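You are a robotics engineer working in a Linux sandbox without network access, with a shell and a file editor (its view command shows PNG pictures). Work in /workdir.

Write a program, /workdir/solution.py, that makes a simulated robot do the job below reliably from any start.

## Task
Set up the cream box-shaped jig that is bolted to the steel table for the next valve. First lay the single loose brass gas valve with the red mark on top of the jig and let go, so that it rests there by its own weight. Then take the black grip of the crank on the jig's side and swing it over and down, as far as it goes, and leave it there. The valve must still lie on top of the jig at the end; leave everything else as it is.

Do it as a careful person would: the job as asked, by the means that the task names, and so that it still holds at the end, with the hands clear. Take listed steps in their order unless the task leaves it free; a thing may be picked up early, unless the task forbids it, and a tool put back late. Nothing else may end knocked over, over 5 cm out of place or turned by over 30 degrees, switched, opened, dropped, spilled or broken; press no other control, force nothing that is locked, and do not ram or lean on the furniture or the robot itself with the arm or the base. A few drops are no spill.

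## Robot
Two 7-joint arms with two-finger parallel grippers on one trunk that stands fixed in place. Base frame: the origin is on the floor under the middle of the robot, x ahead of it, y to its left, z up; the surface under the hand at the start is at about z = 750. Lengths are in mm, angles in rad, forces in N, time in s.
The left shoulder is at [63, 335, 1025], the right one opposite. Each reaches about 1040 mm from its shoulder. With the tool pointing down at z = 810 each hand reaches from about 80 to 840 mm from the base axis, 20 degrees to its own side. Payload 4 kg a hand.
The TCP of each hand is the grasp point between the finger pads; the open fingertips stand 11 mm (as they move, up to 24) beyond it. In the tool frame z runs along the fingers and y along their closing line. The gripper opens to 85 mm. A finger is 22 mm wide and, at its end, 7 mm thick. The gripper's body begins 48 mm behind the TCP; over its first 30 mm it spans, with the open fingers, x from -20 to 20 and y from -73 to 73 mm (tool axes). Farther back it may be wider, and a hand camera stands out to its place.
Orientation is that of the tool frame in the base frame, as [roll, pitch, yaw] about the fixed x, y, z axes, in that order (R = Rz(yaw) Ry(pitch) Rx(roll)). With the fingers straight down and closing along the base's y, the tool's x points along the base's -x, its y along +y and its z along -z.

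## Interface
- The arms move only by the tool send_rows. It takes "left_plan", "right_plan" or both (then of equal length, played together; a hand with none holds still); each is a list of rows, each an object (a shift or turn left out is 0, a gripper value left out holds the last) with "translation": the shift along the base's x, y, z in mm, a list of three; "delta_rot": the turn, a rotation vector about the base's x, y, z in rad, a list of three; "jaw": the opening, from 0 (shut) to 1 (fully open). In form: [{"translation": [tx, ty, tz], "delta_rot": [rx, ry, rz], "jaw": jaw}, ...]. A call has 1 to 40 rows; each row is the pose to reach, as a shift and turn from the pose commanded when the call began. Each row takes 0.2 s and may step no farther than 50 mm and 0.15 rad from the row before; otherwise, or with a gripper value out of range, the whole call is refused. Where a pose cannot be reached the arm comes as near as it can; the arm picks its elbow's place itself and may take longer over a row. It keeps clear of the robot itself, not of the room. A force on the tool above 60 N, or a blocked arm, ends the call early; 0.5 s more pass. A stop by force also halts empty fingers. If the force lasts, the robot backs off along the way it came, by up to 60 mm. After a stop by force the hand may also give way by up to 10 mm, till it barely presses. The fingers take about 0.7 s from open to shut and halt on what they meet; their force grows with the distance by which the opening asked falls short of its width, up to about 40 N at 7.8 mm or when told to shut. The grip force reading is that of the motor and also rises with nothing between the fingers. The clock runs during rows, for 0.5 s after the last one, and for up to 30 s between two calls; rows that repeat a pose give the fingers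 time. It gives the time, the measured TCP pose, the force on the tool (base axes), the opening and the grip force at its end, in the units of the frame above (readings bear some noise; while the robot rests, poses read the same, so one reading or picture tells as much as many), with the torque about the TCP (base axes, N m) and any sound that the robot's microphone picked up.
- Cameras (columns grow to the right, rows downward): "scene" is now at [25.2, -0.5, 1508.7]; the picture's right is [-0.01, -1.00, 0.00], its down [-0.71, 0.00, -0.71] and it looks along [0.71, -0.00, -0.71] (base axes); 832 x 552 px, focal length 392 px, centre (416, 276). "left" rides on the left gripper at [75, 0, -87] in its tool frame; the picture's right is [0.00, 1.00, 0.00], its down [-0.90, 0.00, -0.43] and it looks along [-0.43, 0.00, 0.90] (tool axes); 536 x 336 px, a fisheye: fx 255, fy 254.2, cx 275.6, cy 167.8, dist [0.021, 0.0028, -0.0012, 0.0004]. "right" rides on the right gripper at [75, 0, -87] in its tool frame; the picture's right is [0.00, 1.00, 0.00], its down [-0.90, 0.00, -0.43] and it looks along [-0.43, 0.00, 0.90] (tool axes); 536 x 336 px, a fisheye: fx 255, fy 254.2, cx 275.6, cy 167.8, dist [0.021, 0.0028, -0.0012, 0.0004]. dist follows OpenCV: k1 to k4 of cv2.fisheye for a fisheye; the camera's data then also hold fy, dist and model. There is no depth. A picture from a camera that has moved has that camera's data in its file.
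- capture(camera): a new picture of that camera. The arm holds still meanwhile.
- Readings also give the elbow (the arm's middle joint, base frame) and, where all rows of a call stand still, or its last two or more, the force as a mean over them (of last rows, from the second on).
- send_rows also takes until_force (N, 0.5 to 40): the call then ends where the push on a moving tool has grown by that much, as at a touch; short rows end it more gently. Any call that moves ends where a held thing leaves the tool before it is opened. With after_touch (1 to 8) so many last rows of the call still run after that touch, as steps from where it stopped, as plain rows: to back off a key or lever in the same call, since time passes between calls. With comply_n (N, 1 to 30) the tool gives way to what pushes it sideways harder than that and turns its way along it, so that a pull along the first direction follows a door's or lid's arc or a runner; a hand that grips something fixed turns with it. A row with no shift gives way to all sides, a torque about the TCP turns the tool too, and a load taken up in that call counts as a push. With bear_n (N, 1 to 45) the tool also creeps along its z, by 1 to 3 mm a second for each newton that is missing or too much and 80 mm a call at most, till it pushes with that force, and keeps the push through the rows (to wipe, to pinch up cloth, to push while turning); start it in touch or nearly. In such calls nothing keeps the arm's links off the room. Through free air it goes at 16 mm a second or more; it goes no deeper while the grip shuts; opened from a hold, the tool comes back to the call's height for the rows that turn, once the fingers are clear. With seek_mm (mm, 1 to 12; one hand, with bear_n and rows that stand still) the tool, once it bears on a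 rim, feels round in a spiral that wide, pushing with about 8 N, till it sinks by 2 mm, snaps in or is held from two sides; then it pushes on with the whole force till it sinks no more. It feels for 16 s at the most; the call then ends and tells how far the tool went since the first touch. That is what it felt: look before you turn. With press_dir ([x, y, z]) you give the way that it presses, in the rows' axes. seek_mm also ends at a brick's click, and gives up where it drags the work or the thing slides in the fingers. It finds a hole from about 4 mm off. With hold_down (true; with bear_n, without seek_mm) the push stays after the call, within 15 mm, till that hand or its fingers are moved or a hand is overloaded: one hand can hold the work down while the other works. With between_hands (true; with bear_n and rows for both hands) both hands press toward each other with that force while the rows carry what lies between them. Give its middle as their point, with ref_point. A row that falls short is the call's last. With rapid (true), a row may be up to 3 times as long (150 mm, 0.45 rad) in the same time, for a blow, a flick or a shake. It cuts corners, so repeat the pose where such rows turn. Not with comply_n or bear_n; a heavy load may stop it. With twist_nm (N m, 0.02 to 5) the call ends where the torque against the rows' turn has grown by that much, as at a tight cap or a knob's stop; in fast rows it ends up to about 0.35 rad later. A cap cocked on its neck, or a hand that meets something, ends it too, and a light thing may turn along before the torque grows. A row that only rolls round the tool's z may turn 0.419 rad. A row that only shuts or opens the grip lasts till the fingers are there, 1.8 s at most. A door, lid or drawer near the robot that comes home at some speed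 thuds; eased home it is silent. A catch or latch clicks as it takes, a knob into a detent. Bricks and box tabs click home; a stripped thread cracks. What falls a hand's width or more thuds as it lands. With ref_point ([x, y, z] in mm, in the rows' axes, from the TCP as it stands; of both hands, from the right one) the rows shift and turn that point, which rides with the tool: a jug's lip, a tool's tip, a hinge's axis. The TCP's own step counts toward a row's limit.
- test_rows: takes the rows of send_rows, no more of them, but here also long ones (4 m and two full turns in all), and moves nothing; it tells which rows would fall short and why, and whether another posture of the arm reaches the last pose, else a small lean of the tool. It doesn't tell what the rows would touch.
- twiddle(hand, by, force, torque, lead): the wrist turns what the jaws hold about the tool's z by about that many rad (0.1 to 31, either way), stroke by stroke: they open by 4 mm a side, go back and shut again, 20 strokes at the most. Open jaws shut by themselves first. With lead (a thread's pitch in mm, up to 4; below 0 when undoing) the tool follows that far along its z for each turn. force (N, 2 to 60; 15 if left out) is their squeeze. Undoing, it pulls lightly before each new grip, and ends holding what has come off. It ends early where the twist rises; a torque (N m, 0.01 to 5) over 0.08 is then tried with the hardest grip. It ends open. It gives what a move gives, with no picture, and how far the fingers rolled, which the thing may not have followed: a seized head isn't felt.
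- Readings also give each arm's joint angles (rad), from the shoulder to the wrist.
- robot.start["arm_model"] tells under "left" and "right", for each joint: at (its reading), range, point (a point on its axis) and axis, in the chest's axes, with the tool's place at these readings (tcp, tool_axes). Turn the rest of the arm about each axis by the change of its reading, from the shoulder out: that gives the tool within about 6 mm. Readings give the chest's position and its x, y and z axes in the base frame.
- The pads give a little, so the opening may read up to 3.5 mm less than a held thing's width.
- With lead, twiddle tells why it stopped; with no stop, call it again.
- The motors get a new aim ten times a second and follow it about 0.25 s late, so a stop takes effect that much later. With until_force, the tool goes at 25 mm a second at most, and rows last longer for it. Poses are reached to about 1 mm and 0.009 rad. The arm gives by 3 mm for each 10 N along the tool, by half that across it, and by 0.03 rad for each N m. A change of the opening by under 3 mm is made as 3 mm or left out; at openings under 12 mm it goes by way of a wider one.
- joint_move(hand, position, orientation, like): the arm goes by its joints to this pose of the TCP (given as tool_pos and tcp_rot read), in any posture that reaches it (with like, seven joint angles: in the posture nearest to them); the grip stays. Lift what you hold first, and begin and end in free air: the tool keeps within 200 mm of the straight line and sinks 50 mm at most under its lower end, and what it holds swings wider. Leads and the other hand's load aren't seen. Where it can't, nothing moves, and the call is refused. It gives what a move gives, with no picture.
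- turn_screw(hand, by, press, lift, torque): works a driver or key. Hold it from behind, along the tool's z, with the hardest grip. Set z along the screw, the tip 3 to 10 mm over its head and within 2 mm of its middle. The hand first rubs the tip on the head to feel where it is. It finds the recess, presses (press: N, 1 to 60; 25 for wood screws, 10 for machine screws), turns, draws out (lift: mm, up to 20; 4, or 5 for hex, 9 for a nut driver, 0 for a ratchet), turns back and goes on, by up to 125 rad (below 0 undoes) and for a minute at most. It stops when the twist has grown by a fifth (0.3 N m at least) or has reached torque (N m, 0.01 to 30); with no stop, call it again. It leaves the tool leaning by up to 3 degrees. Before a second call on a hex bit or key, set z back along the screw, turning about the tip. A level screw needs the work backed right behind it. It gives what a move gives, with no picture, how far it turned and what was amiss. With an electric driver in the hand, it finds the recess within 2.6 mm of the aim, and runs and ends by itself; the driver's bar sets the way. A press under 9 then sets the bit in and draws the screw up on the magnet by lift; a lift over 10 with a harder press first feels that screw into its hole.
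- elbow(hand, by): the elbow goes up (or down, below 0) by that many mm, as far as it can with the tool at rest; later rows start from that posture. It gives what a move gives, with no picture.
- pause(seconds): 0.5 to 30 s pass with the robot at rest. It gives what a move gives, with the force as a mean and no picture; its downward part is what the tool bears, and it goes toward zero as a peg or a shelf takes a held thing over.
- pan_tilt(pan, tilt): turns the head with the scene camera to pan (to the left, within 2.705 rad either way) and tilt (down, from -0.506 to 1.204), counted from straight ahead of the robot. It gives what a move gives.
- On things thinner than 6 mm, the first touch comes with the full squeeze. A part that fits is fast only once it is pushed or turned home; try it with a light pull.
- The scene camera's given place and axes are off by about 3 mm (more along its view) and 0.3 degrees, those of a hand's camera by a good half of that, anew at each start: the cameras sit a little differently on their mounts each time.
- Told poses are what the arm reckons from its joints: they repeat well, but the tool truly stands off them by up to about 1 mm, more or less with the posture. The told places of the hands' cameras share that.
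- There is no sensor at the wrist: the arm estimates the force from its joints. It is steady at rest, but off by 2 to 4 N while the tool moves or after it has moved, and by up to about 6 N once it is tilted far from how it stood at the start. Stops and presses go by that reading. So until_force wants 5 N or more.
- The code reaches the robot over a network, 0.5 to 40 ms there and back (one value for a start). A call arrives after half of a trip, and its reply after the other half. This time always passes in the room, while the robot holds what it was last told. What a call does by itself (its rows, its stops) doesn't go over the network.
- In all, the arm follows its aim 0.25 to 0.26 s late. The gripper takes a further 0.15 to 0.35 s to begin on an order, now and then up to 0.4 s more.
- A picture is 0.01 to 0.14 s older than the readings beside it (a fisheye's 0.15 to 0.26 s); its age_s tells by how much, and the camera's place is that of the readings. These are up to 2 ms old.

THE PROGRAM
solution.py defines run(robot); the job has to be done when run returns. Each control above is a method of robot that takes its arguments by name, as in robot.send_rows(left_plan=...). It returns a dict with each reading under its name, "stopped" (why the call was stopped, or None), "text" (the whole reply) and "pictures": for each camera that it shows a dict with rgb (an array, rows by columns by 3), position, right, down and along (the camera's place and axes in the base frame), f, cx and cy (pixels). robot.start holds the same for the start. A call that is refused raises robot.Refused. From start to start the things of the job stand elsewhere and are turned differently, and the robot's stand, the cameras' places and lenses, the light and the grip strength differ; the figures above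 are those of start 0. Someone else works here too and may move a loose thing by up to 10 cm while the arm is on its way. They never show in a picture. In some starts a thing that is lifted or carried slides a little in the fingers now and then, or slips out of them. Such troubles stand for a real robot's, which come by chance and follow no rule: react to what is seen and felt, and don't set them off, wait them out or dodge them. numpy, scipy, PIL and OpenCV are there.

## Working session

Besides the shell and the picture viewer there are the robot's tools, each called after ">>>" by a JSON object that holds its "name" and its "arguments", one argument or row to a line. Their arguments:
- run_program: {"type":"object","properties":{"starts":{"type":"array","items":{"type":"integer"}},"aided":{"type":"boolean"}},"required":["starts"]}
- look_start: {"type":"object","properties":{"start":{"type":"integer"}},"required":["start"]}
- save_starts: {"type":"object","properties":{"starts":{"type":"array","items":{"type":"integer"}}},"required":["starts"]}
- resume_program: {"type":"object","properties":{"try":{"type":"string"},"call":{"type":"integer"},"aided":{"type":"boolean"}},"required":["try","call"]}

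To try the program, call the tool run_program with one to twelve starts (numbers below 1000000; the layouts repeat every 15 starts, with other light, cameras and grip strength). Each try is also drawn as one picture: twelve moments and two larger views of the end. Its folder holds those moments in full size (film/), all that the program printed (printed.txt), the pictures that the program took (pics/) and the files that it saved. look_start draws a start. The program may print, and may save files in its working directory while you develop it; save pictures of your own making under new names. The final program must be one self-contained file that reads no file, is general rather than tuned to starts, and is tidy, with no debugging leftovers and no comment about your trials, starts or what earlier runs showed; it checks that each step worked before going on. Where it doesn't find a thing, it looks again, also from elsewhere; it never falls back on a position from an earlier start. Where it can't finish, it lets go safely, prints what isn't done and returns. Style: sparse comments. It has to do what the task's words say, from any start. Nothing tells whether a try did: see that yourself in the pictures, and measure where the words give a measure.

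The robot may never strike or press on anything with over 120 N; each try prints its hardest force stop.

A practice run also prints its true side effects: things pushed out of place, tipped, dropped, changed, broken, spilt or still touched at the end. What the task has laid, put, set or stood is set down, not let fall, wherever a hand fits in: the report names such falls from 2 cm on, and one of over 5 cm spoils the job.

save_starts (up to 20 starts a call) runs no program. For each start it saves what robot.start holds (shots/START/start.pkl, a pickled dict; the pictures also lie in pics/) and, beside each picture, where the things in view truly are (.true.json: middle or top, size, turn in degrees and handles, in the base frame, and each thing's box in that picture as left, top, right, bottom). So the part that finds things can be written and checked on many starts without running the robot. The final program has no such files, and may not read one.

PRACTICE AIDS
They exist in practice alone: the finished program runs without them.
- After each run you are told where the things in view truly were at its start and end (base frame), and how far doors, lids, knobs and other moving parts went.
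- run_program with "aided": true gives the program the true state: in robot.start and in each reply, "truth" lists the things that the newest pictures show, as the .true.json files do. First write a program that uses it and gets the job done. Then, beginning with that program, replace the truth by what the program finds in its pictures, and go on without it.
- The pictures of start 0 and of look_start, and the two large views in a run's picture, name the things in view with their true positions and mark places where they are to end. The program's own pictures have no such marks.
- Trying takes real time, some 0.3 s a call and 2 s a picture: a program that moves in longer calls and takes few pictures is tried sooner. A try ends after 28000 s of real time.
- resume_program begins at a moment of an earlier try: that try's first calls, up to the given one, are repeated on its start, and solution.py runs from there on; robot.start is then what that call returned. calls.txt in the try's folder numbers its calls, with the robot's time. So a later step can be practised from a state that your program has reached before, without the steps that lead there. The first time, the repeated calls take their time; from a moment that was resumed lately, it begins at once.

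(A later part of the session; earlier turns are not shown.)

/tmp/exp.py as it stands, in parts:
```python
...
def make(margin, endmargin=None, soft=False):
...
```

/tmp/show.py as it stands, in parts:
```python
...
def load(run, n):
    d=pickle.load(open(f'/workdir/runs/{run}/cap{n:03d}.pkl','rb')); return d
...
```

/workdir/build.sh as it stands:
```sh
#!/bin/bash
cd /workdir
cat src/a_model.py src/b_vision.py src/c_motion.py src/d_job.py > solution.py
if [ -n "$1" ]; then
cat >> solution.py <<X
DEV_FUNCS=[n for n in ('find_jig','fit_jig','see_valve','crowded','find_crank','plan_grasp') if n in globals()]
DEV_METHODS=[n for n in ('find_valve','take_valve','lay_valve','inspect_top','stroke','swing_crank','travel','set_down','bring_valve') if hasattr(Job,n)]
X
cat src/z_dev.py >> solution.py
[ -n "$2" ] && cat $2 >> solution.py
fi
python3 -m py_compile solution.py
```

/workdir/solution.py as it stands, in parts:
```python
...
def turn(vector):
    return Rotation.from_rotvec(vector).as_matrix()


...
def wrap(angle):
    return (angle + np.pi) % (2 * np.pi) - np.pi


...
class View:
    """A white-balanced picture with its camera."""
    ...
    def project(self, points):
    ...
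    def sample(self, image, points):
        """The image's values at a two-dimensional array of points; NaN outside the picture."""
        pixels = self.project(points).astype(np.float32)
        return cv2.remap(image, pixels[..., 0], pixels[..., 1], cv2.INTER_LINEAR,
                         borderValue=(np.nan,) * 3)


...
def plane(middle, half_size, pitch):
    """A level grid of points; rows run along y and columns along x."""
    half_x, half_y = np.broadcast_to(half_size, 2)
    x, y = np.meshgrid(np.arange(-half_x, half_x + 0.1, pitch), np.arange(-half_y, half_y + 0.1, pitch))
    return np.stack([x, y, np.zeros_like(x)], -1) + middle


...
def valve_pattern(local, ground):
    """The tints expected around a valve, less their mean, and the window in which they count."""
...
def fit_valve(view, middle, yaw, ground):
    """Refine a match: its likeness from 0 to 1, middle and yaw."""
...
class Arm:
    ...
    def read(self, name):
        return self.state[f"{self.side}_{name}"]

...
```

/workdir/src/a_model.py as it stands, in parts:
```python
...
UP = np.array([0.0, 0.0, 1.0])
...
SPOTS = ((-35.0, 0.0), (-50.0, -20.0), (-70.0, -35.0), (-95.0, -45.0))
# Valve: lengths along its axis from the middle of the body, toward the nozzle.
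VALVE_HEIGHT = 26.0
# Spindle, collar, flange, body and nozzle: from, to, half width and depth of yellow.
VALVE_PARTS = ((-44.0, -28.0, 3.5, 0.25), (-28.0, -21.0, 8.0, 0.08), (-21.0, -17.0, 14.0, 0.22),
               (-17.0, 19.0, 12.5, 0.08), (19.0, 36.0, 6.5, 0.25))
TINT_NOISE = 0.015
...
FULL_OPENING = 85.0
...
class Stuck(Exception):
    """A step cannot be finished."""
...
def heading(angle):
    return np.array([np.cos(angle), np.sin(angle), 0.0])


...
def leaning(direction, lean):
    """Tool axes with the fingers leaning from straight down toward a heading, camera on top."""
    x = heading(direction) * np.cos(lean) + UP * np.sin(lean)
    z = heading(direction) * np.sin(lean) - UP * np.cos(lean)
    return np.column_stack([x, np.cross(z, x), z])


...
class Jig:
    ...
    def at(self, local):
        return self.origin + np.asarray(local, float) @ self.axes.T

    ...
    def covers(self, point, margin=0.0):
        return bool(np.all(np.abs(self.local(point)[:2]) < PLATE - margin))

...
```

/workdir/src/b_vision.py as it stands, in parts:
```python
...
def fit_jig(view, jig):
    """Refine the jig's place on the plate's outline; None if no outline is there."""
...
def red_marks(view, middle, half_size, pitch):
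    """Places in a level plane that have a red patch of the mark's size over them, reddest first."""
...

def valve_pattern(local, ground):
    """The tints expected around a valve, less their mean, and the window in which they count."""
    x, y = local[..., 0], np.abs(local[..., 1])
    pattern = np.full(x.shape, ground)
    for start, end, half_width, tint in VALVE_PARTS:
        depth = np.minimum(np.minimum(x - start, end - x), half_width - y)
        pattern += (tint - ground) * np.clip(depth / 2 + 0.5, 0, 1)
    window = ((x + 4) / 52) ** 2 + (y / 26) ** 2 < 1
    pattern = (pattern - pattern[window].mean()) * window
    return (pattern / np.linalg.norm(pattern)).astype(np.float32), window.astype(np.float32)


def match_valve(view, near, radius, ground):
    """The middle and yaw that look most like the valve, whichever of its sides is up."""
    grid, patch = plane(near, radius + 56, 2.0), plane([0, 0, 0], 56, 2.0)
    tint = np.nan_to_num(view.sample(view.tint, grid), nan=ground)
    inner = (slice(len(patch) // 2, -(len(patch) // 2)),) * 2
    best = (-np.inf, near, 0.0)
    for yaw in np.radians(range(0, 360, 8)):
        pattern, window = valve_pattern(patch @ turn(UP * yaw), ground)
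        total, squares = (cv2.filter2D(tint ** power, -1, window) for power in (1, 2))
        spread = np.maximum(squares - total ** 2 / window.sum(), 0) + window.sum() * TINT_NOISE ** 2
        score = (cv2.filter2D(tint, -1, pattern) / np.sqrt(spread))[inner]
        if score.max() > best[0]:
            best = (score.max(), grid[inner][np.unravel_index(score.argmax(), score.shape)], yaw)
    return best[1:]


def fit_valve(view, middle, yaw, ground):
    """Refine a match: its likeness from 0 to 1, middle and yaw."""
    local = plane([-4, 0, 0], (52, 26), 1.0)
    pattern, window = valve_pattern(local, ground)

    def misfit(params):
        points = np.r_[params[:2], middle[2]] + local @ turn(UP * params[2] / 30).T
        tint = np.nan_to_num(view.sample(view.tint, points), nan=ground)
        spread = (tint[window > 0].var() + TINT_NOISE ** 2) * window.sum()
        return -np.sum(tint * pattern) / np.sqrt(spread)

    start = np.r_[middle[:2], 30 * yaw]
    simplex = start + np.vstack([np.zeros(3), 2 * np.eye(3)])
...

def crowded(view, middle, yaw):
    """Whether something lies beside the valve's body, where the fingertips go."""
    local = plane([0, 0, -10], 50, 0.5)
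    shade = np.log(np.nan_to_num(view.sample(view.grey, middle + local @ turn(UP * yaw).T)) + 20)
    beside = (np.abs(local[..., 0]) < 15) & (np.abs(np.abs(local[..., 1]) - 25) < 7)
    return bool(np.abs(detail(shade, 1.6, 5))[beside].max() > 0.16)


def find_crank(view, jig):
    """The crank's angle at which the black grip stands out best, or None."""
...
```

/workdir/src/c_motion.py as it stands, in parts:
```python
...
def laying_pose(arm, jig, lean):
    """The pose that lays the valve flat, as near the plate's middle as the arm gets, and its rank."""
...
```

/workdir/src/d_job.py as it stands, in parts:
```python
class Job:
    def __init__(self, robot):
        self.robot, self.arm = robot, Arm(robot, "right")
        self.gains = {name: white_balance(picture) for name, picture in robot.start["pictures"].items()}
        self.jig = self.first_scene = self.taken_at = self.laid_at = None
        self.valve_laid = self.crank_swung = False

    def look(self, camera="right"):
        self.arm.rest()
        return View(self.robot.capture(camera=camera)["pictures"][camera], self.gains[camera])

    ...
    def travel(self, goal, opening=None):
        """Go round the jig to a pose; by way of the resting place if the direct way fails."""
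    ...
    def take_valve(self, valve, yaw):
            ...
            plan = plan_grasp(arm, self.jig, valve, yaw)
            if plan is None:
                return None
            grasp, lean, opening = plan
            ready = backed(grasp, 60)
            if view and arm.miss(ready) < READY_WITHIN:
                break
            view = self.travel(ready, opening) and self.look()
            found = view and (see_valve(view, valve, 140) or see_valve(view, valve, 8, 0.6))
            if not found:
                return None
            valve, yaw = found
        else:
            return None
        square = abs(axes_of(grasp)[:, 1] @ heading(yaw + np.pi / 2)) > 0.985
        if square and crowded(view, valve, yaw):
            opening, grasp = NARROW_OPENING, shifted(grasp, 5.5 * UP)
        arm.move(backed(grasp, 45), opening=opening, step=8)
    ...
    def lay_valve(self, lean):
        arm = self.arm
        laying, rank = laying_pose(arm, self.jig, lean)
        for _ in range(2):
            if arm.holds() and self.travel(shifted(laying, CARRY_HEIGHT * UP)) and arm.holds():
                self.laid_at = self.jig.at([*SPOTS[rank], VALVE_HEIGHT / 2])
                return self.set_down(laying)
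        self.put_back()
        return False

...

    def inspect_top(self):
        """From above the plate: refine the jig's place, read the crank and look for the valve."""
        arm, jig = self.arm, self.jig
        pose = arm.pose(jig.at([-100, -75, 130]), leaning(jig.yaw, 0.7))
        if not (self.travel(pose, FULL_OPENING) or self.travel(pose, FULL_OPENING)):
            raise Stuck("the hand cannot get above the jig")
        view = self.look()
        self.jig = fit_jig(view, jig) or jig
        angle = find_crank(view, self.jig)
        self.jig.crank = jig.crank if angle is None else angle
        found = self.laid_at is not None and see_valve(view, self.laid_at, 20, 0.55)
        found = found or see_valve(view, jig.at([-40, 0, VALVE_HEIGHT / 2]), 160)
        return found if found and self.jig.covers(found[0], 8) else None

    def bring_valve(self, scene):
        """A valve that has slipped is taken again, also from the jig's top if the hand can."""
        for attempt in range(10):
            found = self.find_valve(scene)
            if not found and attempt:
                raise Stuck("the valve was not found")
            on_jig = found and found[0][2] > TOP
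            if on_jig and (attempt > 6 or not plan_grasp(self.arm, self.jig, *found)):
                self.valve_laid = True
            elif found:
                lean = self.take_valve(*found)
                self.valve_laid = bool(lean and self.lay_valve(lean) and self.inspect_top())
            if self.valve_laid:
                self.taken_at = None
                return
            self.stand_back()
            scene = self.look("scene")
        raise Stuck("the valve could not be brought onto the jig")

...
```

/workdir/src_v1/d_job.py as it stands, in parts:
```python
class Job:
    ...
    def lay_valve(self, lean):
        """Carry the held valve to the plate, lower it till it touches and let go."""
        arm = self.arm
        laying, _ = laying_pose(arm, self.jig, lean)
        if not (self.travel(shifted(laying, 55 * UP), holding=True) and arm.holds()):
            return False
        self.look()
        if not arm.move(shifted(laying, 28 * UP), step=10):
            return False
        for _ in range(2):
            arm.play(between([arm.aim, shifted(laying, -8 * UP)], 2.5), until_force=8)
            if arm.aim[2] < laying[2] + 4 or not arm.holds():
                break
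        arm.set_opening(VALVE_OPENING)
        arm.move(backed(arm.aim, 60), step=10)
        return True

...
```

View /tmp/tiles.png

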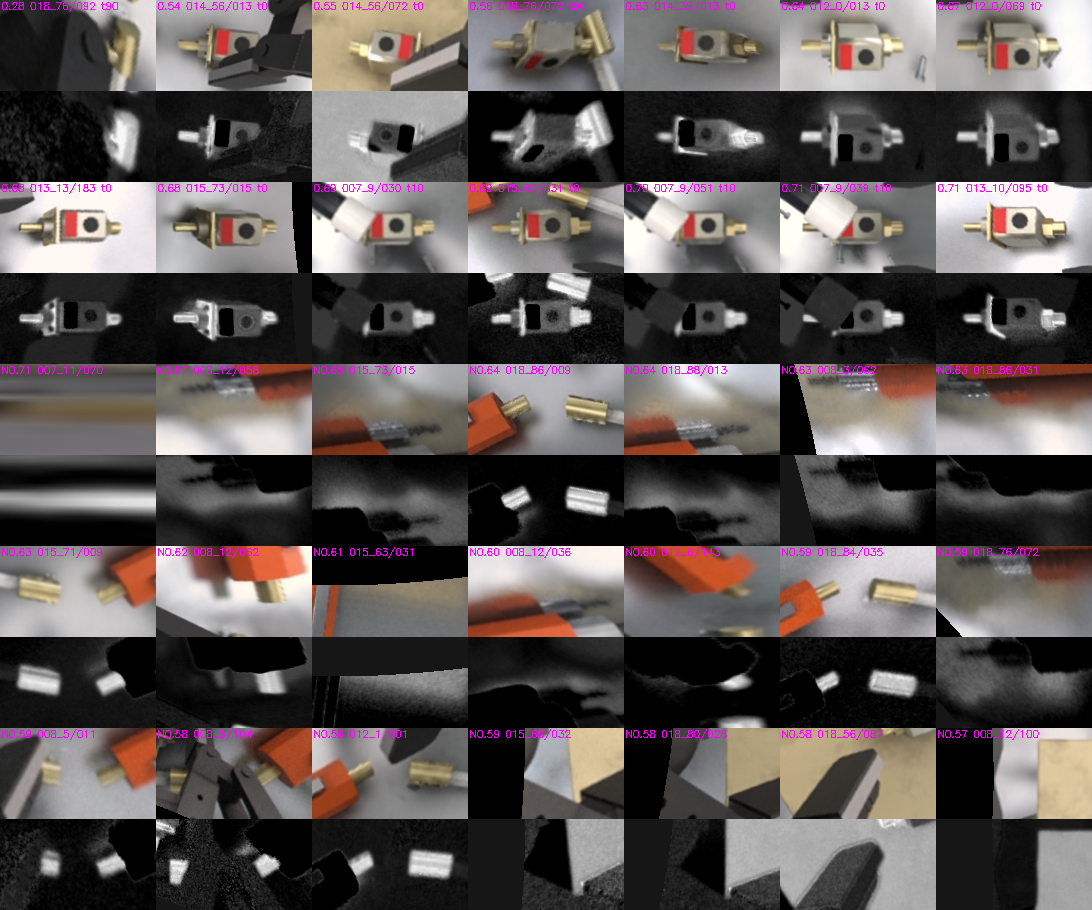

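```bash
cd /workdir; cat > /tmp/exp2.py <<'X'
import sys, pickle, numpy as np, cv2, time
sys.path.insert(0,'/workdir'); sys.path.insert(0,'/tmp')
import solution as S, exp
from scipy import ndimage
from multiprocessing import Pool
S.valve_pattern=exp.make(10,-2)
items=exp.items
def peaks(view,near,radius,ground,K):
    grid,patch=S.plane(near,radius+56,2.0),S.plane([0,0,0],56,2.0)
    tint=np.nan_to_num(view.sample(view.tint,grid),nan=ground)
    inner=(slice(len(patch)//2,-(len(patch)//2)),)*2
    yaws=np.radians(range(0,360,8)); sc=[]
    for yaw in yaws:
        p,w=S.valve_pattern(patch@S.turn(S.UP*yaw),ground)
        tot,sq=(cv2.filter2D(tint**k,-1,w) for k in(1,2))
        sp=np.maximum(sq-tot**2/w.sum(),0)+w.sum()*S.TINT_NOISE**2
        sc.append((cv2.filter2D(tint,-1,p)/np.sqrt(sp))[inner])
    sc=np.array(sc); b=sc.max(0); pk=(b==ndimage.maximum_filter(b,21))&(b>0.4)
    o=np.argsort(-b[pk])[:K]
    return list(zip(grid[inner][pk][o],yaws[sc.argmax(0)[pk][o]]))
def work(it):
    d=pickle.load(open(it['f'],'rb')); v=S.View(d['pic'],it['gain'])
    near=it['c'] if it['vis'] else it['look']; near=np.r_[near[:2],it['z']]
    a=v.sample(v.tint,S.plane(near,70,5)); g=float(np.nanmedian(a)) if np.isfinite(a).any() else 0.
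    out=[]
    for m,y in peaks(v,near,170,g,6):
        s,m,y=S.fit_valve(v,m,y,g)
        pts=m+S.plane([0,0,0],(60,36),1.0)@S.turn(S.UP*y).T
        out.append(dict(s=s,m=m,y=y,g=g,tint=v.sample(v.tint,pts),rgb=v.sample(v.rgb,pts),err=np.linalg.norm(m[:2]-it['c'][:2]) if abs(it['c'][2]-it['z'])<20 else 999,yerr=np.degrees(S.wrap(y-it['yaw'])),it=it))
    return out
if __name__=='__main__':
    t=time.time()
    with Pool(2) as p: res=p.map(work,items,4)
    pickle.dump(res,open('/tmp/res2.pkl','wb')); print(time.time()-t)
X
python3 /tmp/exp2.py 2>&1 | grep -v Warn
cat > /tmp/feat.py <<'X'
import pickle, numpy as np, warnings
warnings.simplefilter('ignore')
res=pickle.load(open('/tmp/res2.pkl','rb')); C=[c for r in res for c in r]
def box(t,x0,x1,y0,y1): return np.nan_to_num(t[36+y0:36+y1+1,60+x0:60+x1+1])
for c in C:
    t=c['tint']
    c['sp']=np.median(box(t,-41,-30,-6,6).max(0)); c['fl']=np.median(box(t,-24,-15,-10,10).max(1)); c['no']=np.median(box(t,22,33,-6,6).max(0))
    c['bo']=np.median(box(t,-12,15,-9,9)); c['bs']=np.subtract(*np.percentile(box(t,-12,15,-9,9),[75,25]))
P=[c for c in C if c['err']<14 and abs(c['yerr'])<15]; N=[c for c in C if c['err']>40]
if __name__=='__main__':
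  for z in(763,968):
    for name,L in(('tumbled',[c for c in P if c['it']['tilt']>45]),('upright',[c for c in P if c['it']['tilt']<=45]),('neg>.5',[c for c in N if c['s']>0.5])):
        L=[c for c in L if c['it']['z']==z]; print(z,name,len(L))
        for k in('s','sp','fl','no','bo','bs'): print('   ',k,np.percentile([c[k] for c in L],[0,3,10,50,90,97,100]).round(3))
X
python3 /tmp/feat.py
```

```text
119.57754468917847
763 tumbled 38
    s [0.551 0.81  0.863 0.897 0.922 0.933 0.942]
    sp [0.206 0.214 0.233 0.256 0.278 0.286 0.287]
    fl [0.203 0.214 0.223 0.262 0.294 0.3   0.3  ]
    no [0.243 0.244 0.247 0.264 0.288 0.291 0.296]
    bo [0.063 0.075 0.078 0.088 0.096 0.101 0.101]
    bs [0.003 0.003 0.004 0.008 0.015 0.015 0.037]
763 upright 283
    s [0.534 0.659 0.733 0.853 0.876 0.881 0.898]
    sp [0.005 0.164 0.203 0.255 0.28  0.289 0.3  ]
    fl [0.007 0.195 0.215 0.239 0.271 0.284 0.3  ]
    no [0.022 0.237 0.249 0.272 0.293 0.299 0.3  ]
    bo [0.001 0.026 0.049 0.065 0.075 0.079 0.088]
    bs [0.026 0.048 0.065 0.105 0.114 0.119 0.126]
763 neg>.5 991
    s [0.5   0.503 0.511 0.548 0.595 0.637 0.714]
    sp [-0.03  -0.025 -0.011  0.017  0.108  0.222  0.284]
    fl [-0.03  -0.03  -0.015  0.012  0.136  0.25   0.279]
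    no [0.012 0.033 0.083 0.263 0.288 0.296 0.3  ]
    bo [-0.03  -0.03  -0.03  -0.002  0.07   0.116  0.262]
    bs [0.    0.    0.    0.012 0.043 0.064 0.226]
968 tumbled 14
    s [0.747 0.747 0.752 0.819 0.846 0.863 0.873]
    sp [0.233 0.237 0.244 0.268 0.293 0.298 0.3  ]
    fl [0.219 0.22  0.227 0.263 0.292 0.295 0.296]
    no [0.23  0.23  0.235 0.284 0.3   0.3   0.3  ]
    bo [0.063 0.064 0.066 0.078 0.083 0.085 0.085]
    bs [0.004 0.004 0.004 0.008 0.013 0.014 0.014]
968 upright 98
    s [0.728 0.756 0.781 0.816 0.842 0.846 0.864]
    sp [0.221 0.225 0.233 0.281 0.296 0.3   0.3  ]
    fl [0.138 0.202 0.216 0.24  0.259 0.267 0.283]
    no [0.239 0.242 0.251 0.277 0.294 0.299 0.3  ]
    bo [0.03  0.035 0.045 0.064 0.076 0.084 0.085]
    bs [0.06  0.066 0.073 0.096 0.114 0.117 0.125]
968 neg>.5 468
    s [0.5   0.501 0.504 0.56  0.576 0.583 0.664]
    sp [-0.029 -0.023  0.     0.098  0.208  0.223  0.294]
    fl [-0.03  -0.03  -0.017  0.025  0.151  0.202  0.221]
    no [0.    0.    0.    0.205 0.218 0.232 0.299]
    bo [-0.03  -0.03  -0.03  -0.01   0.038  0.048  0.058]
    bs [0.    0.    0.    0.012 0.05  0.06  0.113]
```

```bash
cd /workdir; cat > /tmp/feat2.py <<'X'
import sys; sys.path.insert(0,'/tmp')
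from feat import *
import cv2
ok=lambda c: min(c['sp'],c['fl'],c['no'])>0.17 and 0.04<c['bo']<0.135
N2=sorted([c for c in N if ok(c)],key=lambda c:-c['s'])
print(len(N2),[(round(c['s'],2),c['it']['z']) for c in N2[:25]])
print('tumbled failing',[(round(c['s'],2)) for c in P if c['it']['tilt']>45 and not ok(c)])
print('upright failing',sum(1 for c in P if c['it']['tilt']<=45 and not ok(c)),'of',len(P))
miss=[r[0]['it']['f'] for r in res if r and r[0]['it']['vis'] and not any(c['err']<14 and abs(c['yerr'])<15 for c in r)]
print(miss)
def tile(c):
    im=np.vstack([np.clip(np.nan_to_num(c['rgb']),0,255),np.repeat(np.clip((np.nan_to_num(c['tint'])+.03)*750,0,255)[...,None],3,2)]).astype(np.uint8).copy()
    cv2.putText(im,f"{c['s']:.2f}",(1,9),0,0.33,(255,0,255),1); return im
T=[tile(c) for c in (N2*24)[:24]]
cv2.imwrite('/tmp/tiles.png',np.vstack([np.hstack(T[i:i+8]) for i in range(0,24,8)])[...,::-1])
X
python3 /tmp/feat2.py
```

```text
0 []
tumbled failing []
upright failing 38 of 433
['/workdir/runs/008_start5/cap014.pkl', '/workdir/runs/008_start5/cap018.pkl', '/workdir/runs/014_start56/cap072.pkl', '/workdir/runs/018_start76/cap092.pkl']Traceback (most recent call last):
  File "/tmp/feat2.py", line 15, in <module>
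    cv2.imwrite('/tmp/tiles.png',np.vstack([np.hstack(T[i:i+8]) for i in range(0,24,8)])[...,::-1])
                                            ~~~~~~~~~^^^^^^^^^^
    return _nx.concatenate(arrs, 1, dtype=dtype, casting=casting)
           ~~~~~~~~~~~~~~~^^^^^^^^^^^^^^^^^^^^^^^^^^^^^^^^^^^^^^^
ValueError: need at least one array to concatenate
```

View /tmp/tiles.png

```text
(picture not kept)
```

```bash
cd /workdir; cp -r src src_v2; python3 - <<'X'
def sub(path, old, new):
    s = open(path).read()
    assert s.count(old) == 1, (path, old, s.count(old))
    open(path, 'w').write(s.replace(old, new))
s=open('src/b_vision.py').read()
a=s.index('def valve_pattern'); b=s.index('def crowded')
s=s[:a]+'''def valve_pattern(local, ground):
    """The tints expected around a valve, less their mean, and the window in which they count."""
    x, y = local[..., 0], np.abs(local[..., 1])
    pattern, window = np.full(x.shape, ground), np.zeros(x.shape, bool)
    for start, end, half_width, tint in VALVE_PARTS:
        depth = np.minimum(np.minimum(x - start, end - x), half_width - y)
        pattern += (tint - ground) * np.clip(depth / 2 + 0.5, 0, 1)
        window |= depth > -10
    window &= (x > VALVE_PARTS[0][0]) & (x < VALVE_PARTS[-1][1])
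    pattern = (pattern - pattern[window].mean()) * window
    return (pattern / np.linalg.norm(pattern)).astype(np.float32), window.astype(np.float32)


def match_valve(view, near, radius, ground):
    """The few middles and yaws that look most like the valve, whichever of its sides is up."""
    grid, patch = plane(near, radius + 50, 2.0), plane([0, 0, 0], 50, 2.0)
    tint = np.nan_to_num(view.sample(view.tint, grid), nan=ground)
    inner = (slice(len(patch) // 2, -(len(patch) // 2)),) * 2
    yaws, scores = np.radians(range(0, 360, 8)), []
    for yaw in yaws:
        pattern, window = valve_pattern(patch @ turn(UP * yaw), ground)
        total, squares = (cv2.filter2D(tint ** power, -1, window) for power in (1, 2))
        spread = np.maximum(squares - total ** 2 / window.sum(), 0) + window.sum() * TINT_NOISE ** 2
        scores.append((cv2.filter2D(tint, -1, pattern) / np.sqrt(spread))[inner])
    best = np.max(scores, axis=0)
    peaks = (best == ndimage.maximum_filter(best, 13)) & (best > 0.4)
    order = np.argsort(-best[peaks])[:6]
    return zip(grid[inner][peaks][order], yaws[np.argmax(scores, axis=0)[peaks][order]])


def fit_valve(view, middle, yaw, ground):
    """Refine a match: its likeness from 0 to 1, middle and yaw."""
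    local = plane([0, 0, 0], (45, 25), 1.0)
    pattern, window = valve_pattern(local, ground)

    def misfit(params):
        points = np.r_[params[:2], middle[2]] + local @ turn(UP * params[2] / 30).T
        tint = np.nan_to_num(view.sample(view.tint, points), nan=ground)
        spread = (tint[window > 0].var() + TINT_NOISE ** 2) * window.sum()
        return -np.sum(tint * pattern) / np.sqrt(spread)

    start = np.r_[middle[:2], 30 * yaw]
    simplex = start + np.vstack([np.zeros(3), 2 * np.eye(3)])
    fit = minimize(misfit, start, method="Nelder-Mead",
                   options={"initial_simplex": simplex, "xatol": 0.05})
    return -fit.fun, np.r_[fit.x[:2], middle[2]], wrap(fit.x[2] / 30)


def shows_parts(view, middle, yaw):
    """Whether spindle, flange and nozzle are each brass, with the paler body between them."""
    def tints(x, half_size):
        points = middle + plane([x, 0, 0], half_size, 1.0) @ turn(UP * yaw).T
        return np.nan_to_num(view.sample(view.tint, points))

    brass = tints(-35, 6).max(0), tints(-19, (5, 10)).max(1), tints(28, 6).max(0)
    body = np.percentile(tints(2, (13, 9)), 65)
    return min(np.median(part) for part in brass) > 0.17 and 0.045 < body < 0.135


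def see_valve(view, near, radius):
    """The valve's middle and yaw, or None; a match must bear the red mark or show all its parts."""
    around = np.nan_to_num(view.sample(view.tint, plane(near, 70, 5)))
    ground = float(np.median(around))
    marks = red_marks(view, near, radius, 1.0)[:3]
    areas = [(mark, 16) for mark in marks] + [(near, radius)]
    found = []
    for (place, reach), tint in itertools.product(areas, (ground, 0.0) if ground > 0.06 else (ground,)):
        for match in match_valve(view, place, reach, tint):
            likeness, middle, yaw = fit_valve(view, *match, tint)
            spot = middle + MARK_PLACE * heading(yaw)
            marked = any(np.linalg.norm((mark - spot)[:2]) < 12 for mark in marks)
            whole = shows_parts(view, middle, yaw)
            if likeness > 0.5 and (marked or whole):
                found.append((likeness + 0.2 * marked + 0.2 * whole, middle, yaw))
    return max(found, key=lambda each: each[0])[1:] if found else None


'''+s[b:]
open('src/b_vision.py','w').write(s)
sub('src/a_model.py','VALVE_HEIGHT = 26.0\n','VALVE_HEIGHT = 26.0\nMARK_PLACE = -10.0\n')
sub('src/d_job.py','''            found = view and (see_valve(view, valve, 140) or see_valve(view, valve, 8, 0.6))
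''','''            found = view and see_valve(view, valve, 140)
''')
X
sed -n '/def red_marks/,/^def detail/p' src/b_vision.py | head -14; ./build.sh
cat > /tmp/ev.py <<'X'
import sys, pickle, numpy as np, cv2, time, warnings
warnings.simplefilter('ignore')
sys.path.insert(0,'/workdir')
import solution as S
from multiprocessing import Pool
cv2.setNumThreads(1)
items=pickle.load(open('/tmp/items.pkl','rb'))
def work(it):
    d=pickle.load(open(it['f'],'rb')); v=S.View(d['pic'],it['gain'])
    near=it['c']+[15,-10,0] if it['vis'] else it['look']; near=np.r_[near[:2],it['z']]
    t=time.time(); r=S.see_valve(v,near,160); t=time.time()-t
    m=S.red_marks(v,near,160,1.0)
    return r,t,m
if __name__=='__main__':
    with Pool(2) as p: res=p.map(work,items,4)
    pickle.dump(res,open('/tmp/ev.pkl','wb'))
    E=[];M=[]
    for it,(r,t,m) in zip(items,res):
        name=it['f'][14:]
        if r is None:
            if it['vis']: print('miss',name,it['tilt'])
            continue
        e=(r[0]-it['c'])@S.turn(S.UP*it['yaw']); ye=np.degrees(S.wrap(r[1]-it['yaw']))
        if np.linalg.norm(e[:2])>9 or abs(ye)>8: print('off',name,it['vis'],it['tilt'],e.round(1),round(ye),round(it['dist']))
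        elif it['dist']<200 and it['vis']: E.append([*e[:2],ye])
        if m and it['tilt']<20: M.append(((m[0]-r[0])@S.turn(S.UP*r[1]))[:2])
    E=np.array(E); print('close',len(E),E.mean(0).round(2),E.std(0).round(2),np.abs(E).max(0).round(1),'time',np.percentile([t for _,t,_ in res],[50,100]))
    print('mark',np.percentile(M,[1,10,50,90,99],axis=0).round(1).T)
X
python3 /tmp/ev.py
```

```text
def red_marks(view, middle, half_size, pitch):
    """Places in a level plane that have a red patch of the mark's size over them, reddest first."""
    grid = plane(middle, half_size, pitch)
    redness = np.nan_to_num(view.sample(view.redness, grid + UP * VALVE_HEIGHT / 2))
    labels, _ = ndimage.label(redness > 0.17)
    marks = []
    for label, box in enumerate(ndimage.find_objects(labels), 1):
        values = np.where(labels[box] == label, redness[box], 0)
        core = values > 0.55 * values.max()
        if 35 < core.sum() * pitch ** 2 < 450 and max(values.shape) * pitch < 45:
            marks.append((values.max(), grid[box][core].mean(0)))
    return [place for _, place in sorted(marks, key=lambda mark: -mark[0])]


off 006_start2/cap031.pkl True 0 [10.2  0.3  0. ] 1 253
off 007_start0/cap030.pkl True 0 [9.1 5.8 0. ] -1 251
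off 007_start0/cap077.pkl True 0 [9.2 5.6 0. ] -1 252
off 007_start7/cap077.pkl True 0 [8.3 5.1 0. ] -1 252
off 007_start8/cap030.pkl True 0 [9.5 2.4 0. ] 0 250
off 007_start8/cap072.pkl True 0 [9.3 2.9 0. ] 0 251
miss 007_start9/cap058.pkl 10
miss 008_start5/cap014.pkl 0
miss 008_start5/cap018.pkl 0
off 011_start5/cap110.pkl True 90 [ 0.6 -0.5  1. ] -9 254
off 013_start13/cap183.pkl True 0 [ 9.3 -1.2  0. ] -1 181
off 014_start32/cap028.pkl True 0 [9.5 0.8 0. ] 1 250
off 014_start32/cap074.pkl True 0 [9.3 0.7 0. ] 0 251
off 014_start34/cap028.pkl True 0 [8.6 3.4 0. ] 1 251
off 014_start34/cap071.pkl True 0 [8.4 3.6 0. ] 1 251
off 014_start38/cap028.pkl True 0 [9.5 3.4 0. ] 1 250
off 014_start38/cap070.pkl True 0 [10.   3.8  0. ] 1 250
off 014_start41/cap028.pkl True 0 [10.7  2.6  0. ] 0 251
off 014_start41/cap067.pkl True 0 [10.9  2.3  0. ] -1 252
off 014_start47/cap028.pkl True 0 [10.3  1.6  0. ] 0 243
off 014_start47/cap073.pkl True 0 [10.7  1.   0. ] -1 243
off 014_start49/cap069.pkl True 0 [9.5 0.8 0. ] -1 253
off 014_start56/cap072.pkl True 0 [5.4 8.8 0. ] -50 261
off 015_start63/cap070.pkl True 90 [ 9.1 -0.7  1. ] 1 251
off 015_start68/cap013.pkl True 0 [9.3 1.5 0. ] 0 196
off 015_start68/cap032.pkl True 0 [8.  5.2 0. ] 1 250
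off 015_start68/cap073.pkl True 0 [8.3 5.5 0. ] 0 253
off 015_start71/cap028.pkl True 0 [12.3  1.1  0. ] 0 250
off 015_start71/cap070.pkl True 0 [12.4  0.8  0. ] -1 251
off 015_start73/cap034.pkl True 0 [9.1 5.9 0. ] 0 251
off 015_start73/cap074.pkl True 0 [9.2 6.  0. ] 2 253
miss 018_start76/cap092.pkl 90
off 018_start77/cap028.pkl True 0 [7.7 4.6 0. ] -1 251
off 018_start77/cap073.pkl True 0 [7.9 4.3 0. ] -2 252
off 018_start83/cap028.pkl True 0 [10.5  6.6  0. ] 0 250
off 018_start83/cap067.pkl True 0 [10.7  6.1  0. ] 2 248
off 018_start86/cap085.pkl True 0 [ 9.6 -0.1  0. ] 0 252
close 170 [ 3.8   0.57 -0.08] [2.2  1.61 0.86] [8.6 6.5 6.1] time [0.60293674 1.66665578]
mark [[-13.7 -12.9  -9.7  -5.6  -4.2]
 [ -2.9  -1.9  -0.2   1.1   2.8]]
```

```bash
cd /workdir; cat > /tmp/v2.py <<'X'
import sys, pickle, numpy as np, cv2
sys.path.insert(0,'/workdir')
import solution as S
items={i['f'][14:]:i for i in pickle.load(open('/tmp/items.pkl','rb'))}
T=[]
for n in ['007_start9/cap058.pkl','008_start5/cap014.pkl','008_start5/cap018.pkl','014_start56/cap072.pkl']:
    it=items[n]; d=pickle.load(open(it['f'],'rb')); v=S.View(d['pic'],it['gain'])
    im=d['pic']['rgb'].copy(); cv2.circle(im,tuple(v.project(it['c']).astype(int).tolist()),25,(255,0,255),1); T.append(im)
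cv2.imwrite('/tmp/tiles.png',np.vstack([np.hstack(T[:2]),np.hstack(T[2:])])[...,::-1])
X
python3 /tmp/v2.py
```

```text
(no output)
```

View /tmp/tiles.png

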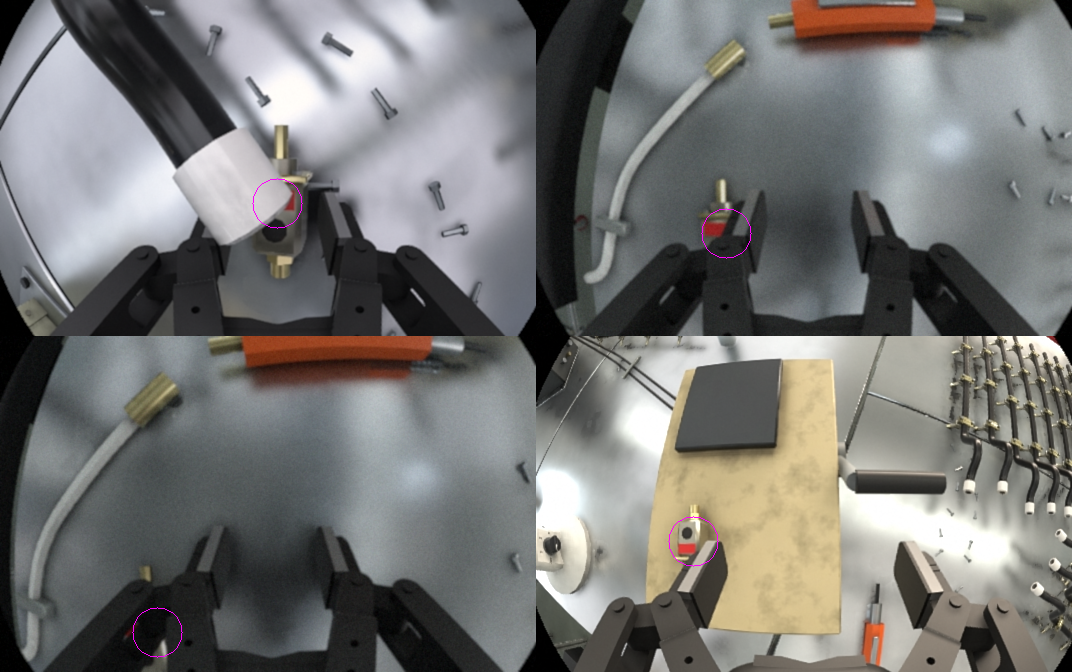

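```bash
cd /workdir; python3 - <<'X'
def sub(path, old, new):
    s = open(path).read()
    assert s.count(old) == 1, (path, old, s.count(old))
    open(path, 'w').write(s.replace(old, new))
s=open('src/d_job.py').read()
a=s.index('    def inspect_top'); b=s.index('    def bring_valve')
s=s[:a]+'''    def look_at_top(self, x, y):
        pose = self.arm.pose(self.jig.at([x, y, 130]), leaning(self.jig.yaw, 0.7))
        if not (self.travel(pose, FULL_OPENING) or self.travel(pose, FULL_OPENING)):
            raise Stuck("the hand cannot get above the jig")
        return self.look()

    def inspect_top(self):
        """From above the plate: refine the jig's place, read the crank and look for the valve."""
        view = self.look_at_top(-100, -75)
        self.jig = fit_jig(view, self.jig) or self.jig
        angle = find_crank(view, self.jig)
        if angle is not None:
            self.jig.crank = angle
        middle = self.jig.at([-25, 0, VALVE_HEIGHT / 2])
        found = see_valve(view, middle, 175) or see_valve(self.look_at_top(-190, -110), middle, 175)
        return found if found and self.jig.covers(found[0], 8) else None

'''+s[b:]
open('src/d_job.py','w').write(s)
sub('src/d_job.py','self.taken_at = self.laid_at = None','self.taken_at = None')
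sub('src/d_job.py','''                self.laid_at = self.jig.at([*SPOTS[rank], VALVE_HEIGHT / 2])
''','')
sub('src/d_job.py','laying, rank = laying_pose(arm, self.jig, lean)','laying, _ = laying_pose(arm, self.jig, lean)')
X
grep -n laid_at src/*.py; ./build.sh dev
```

```text
(no output)
```

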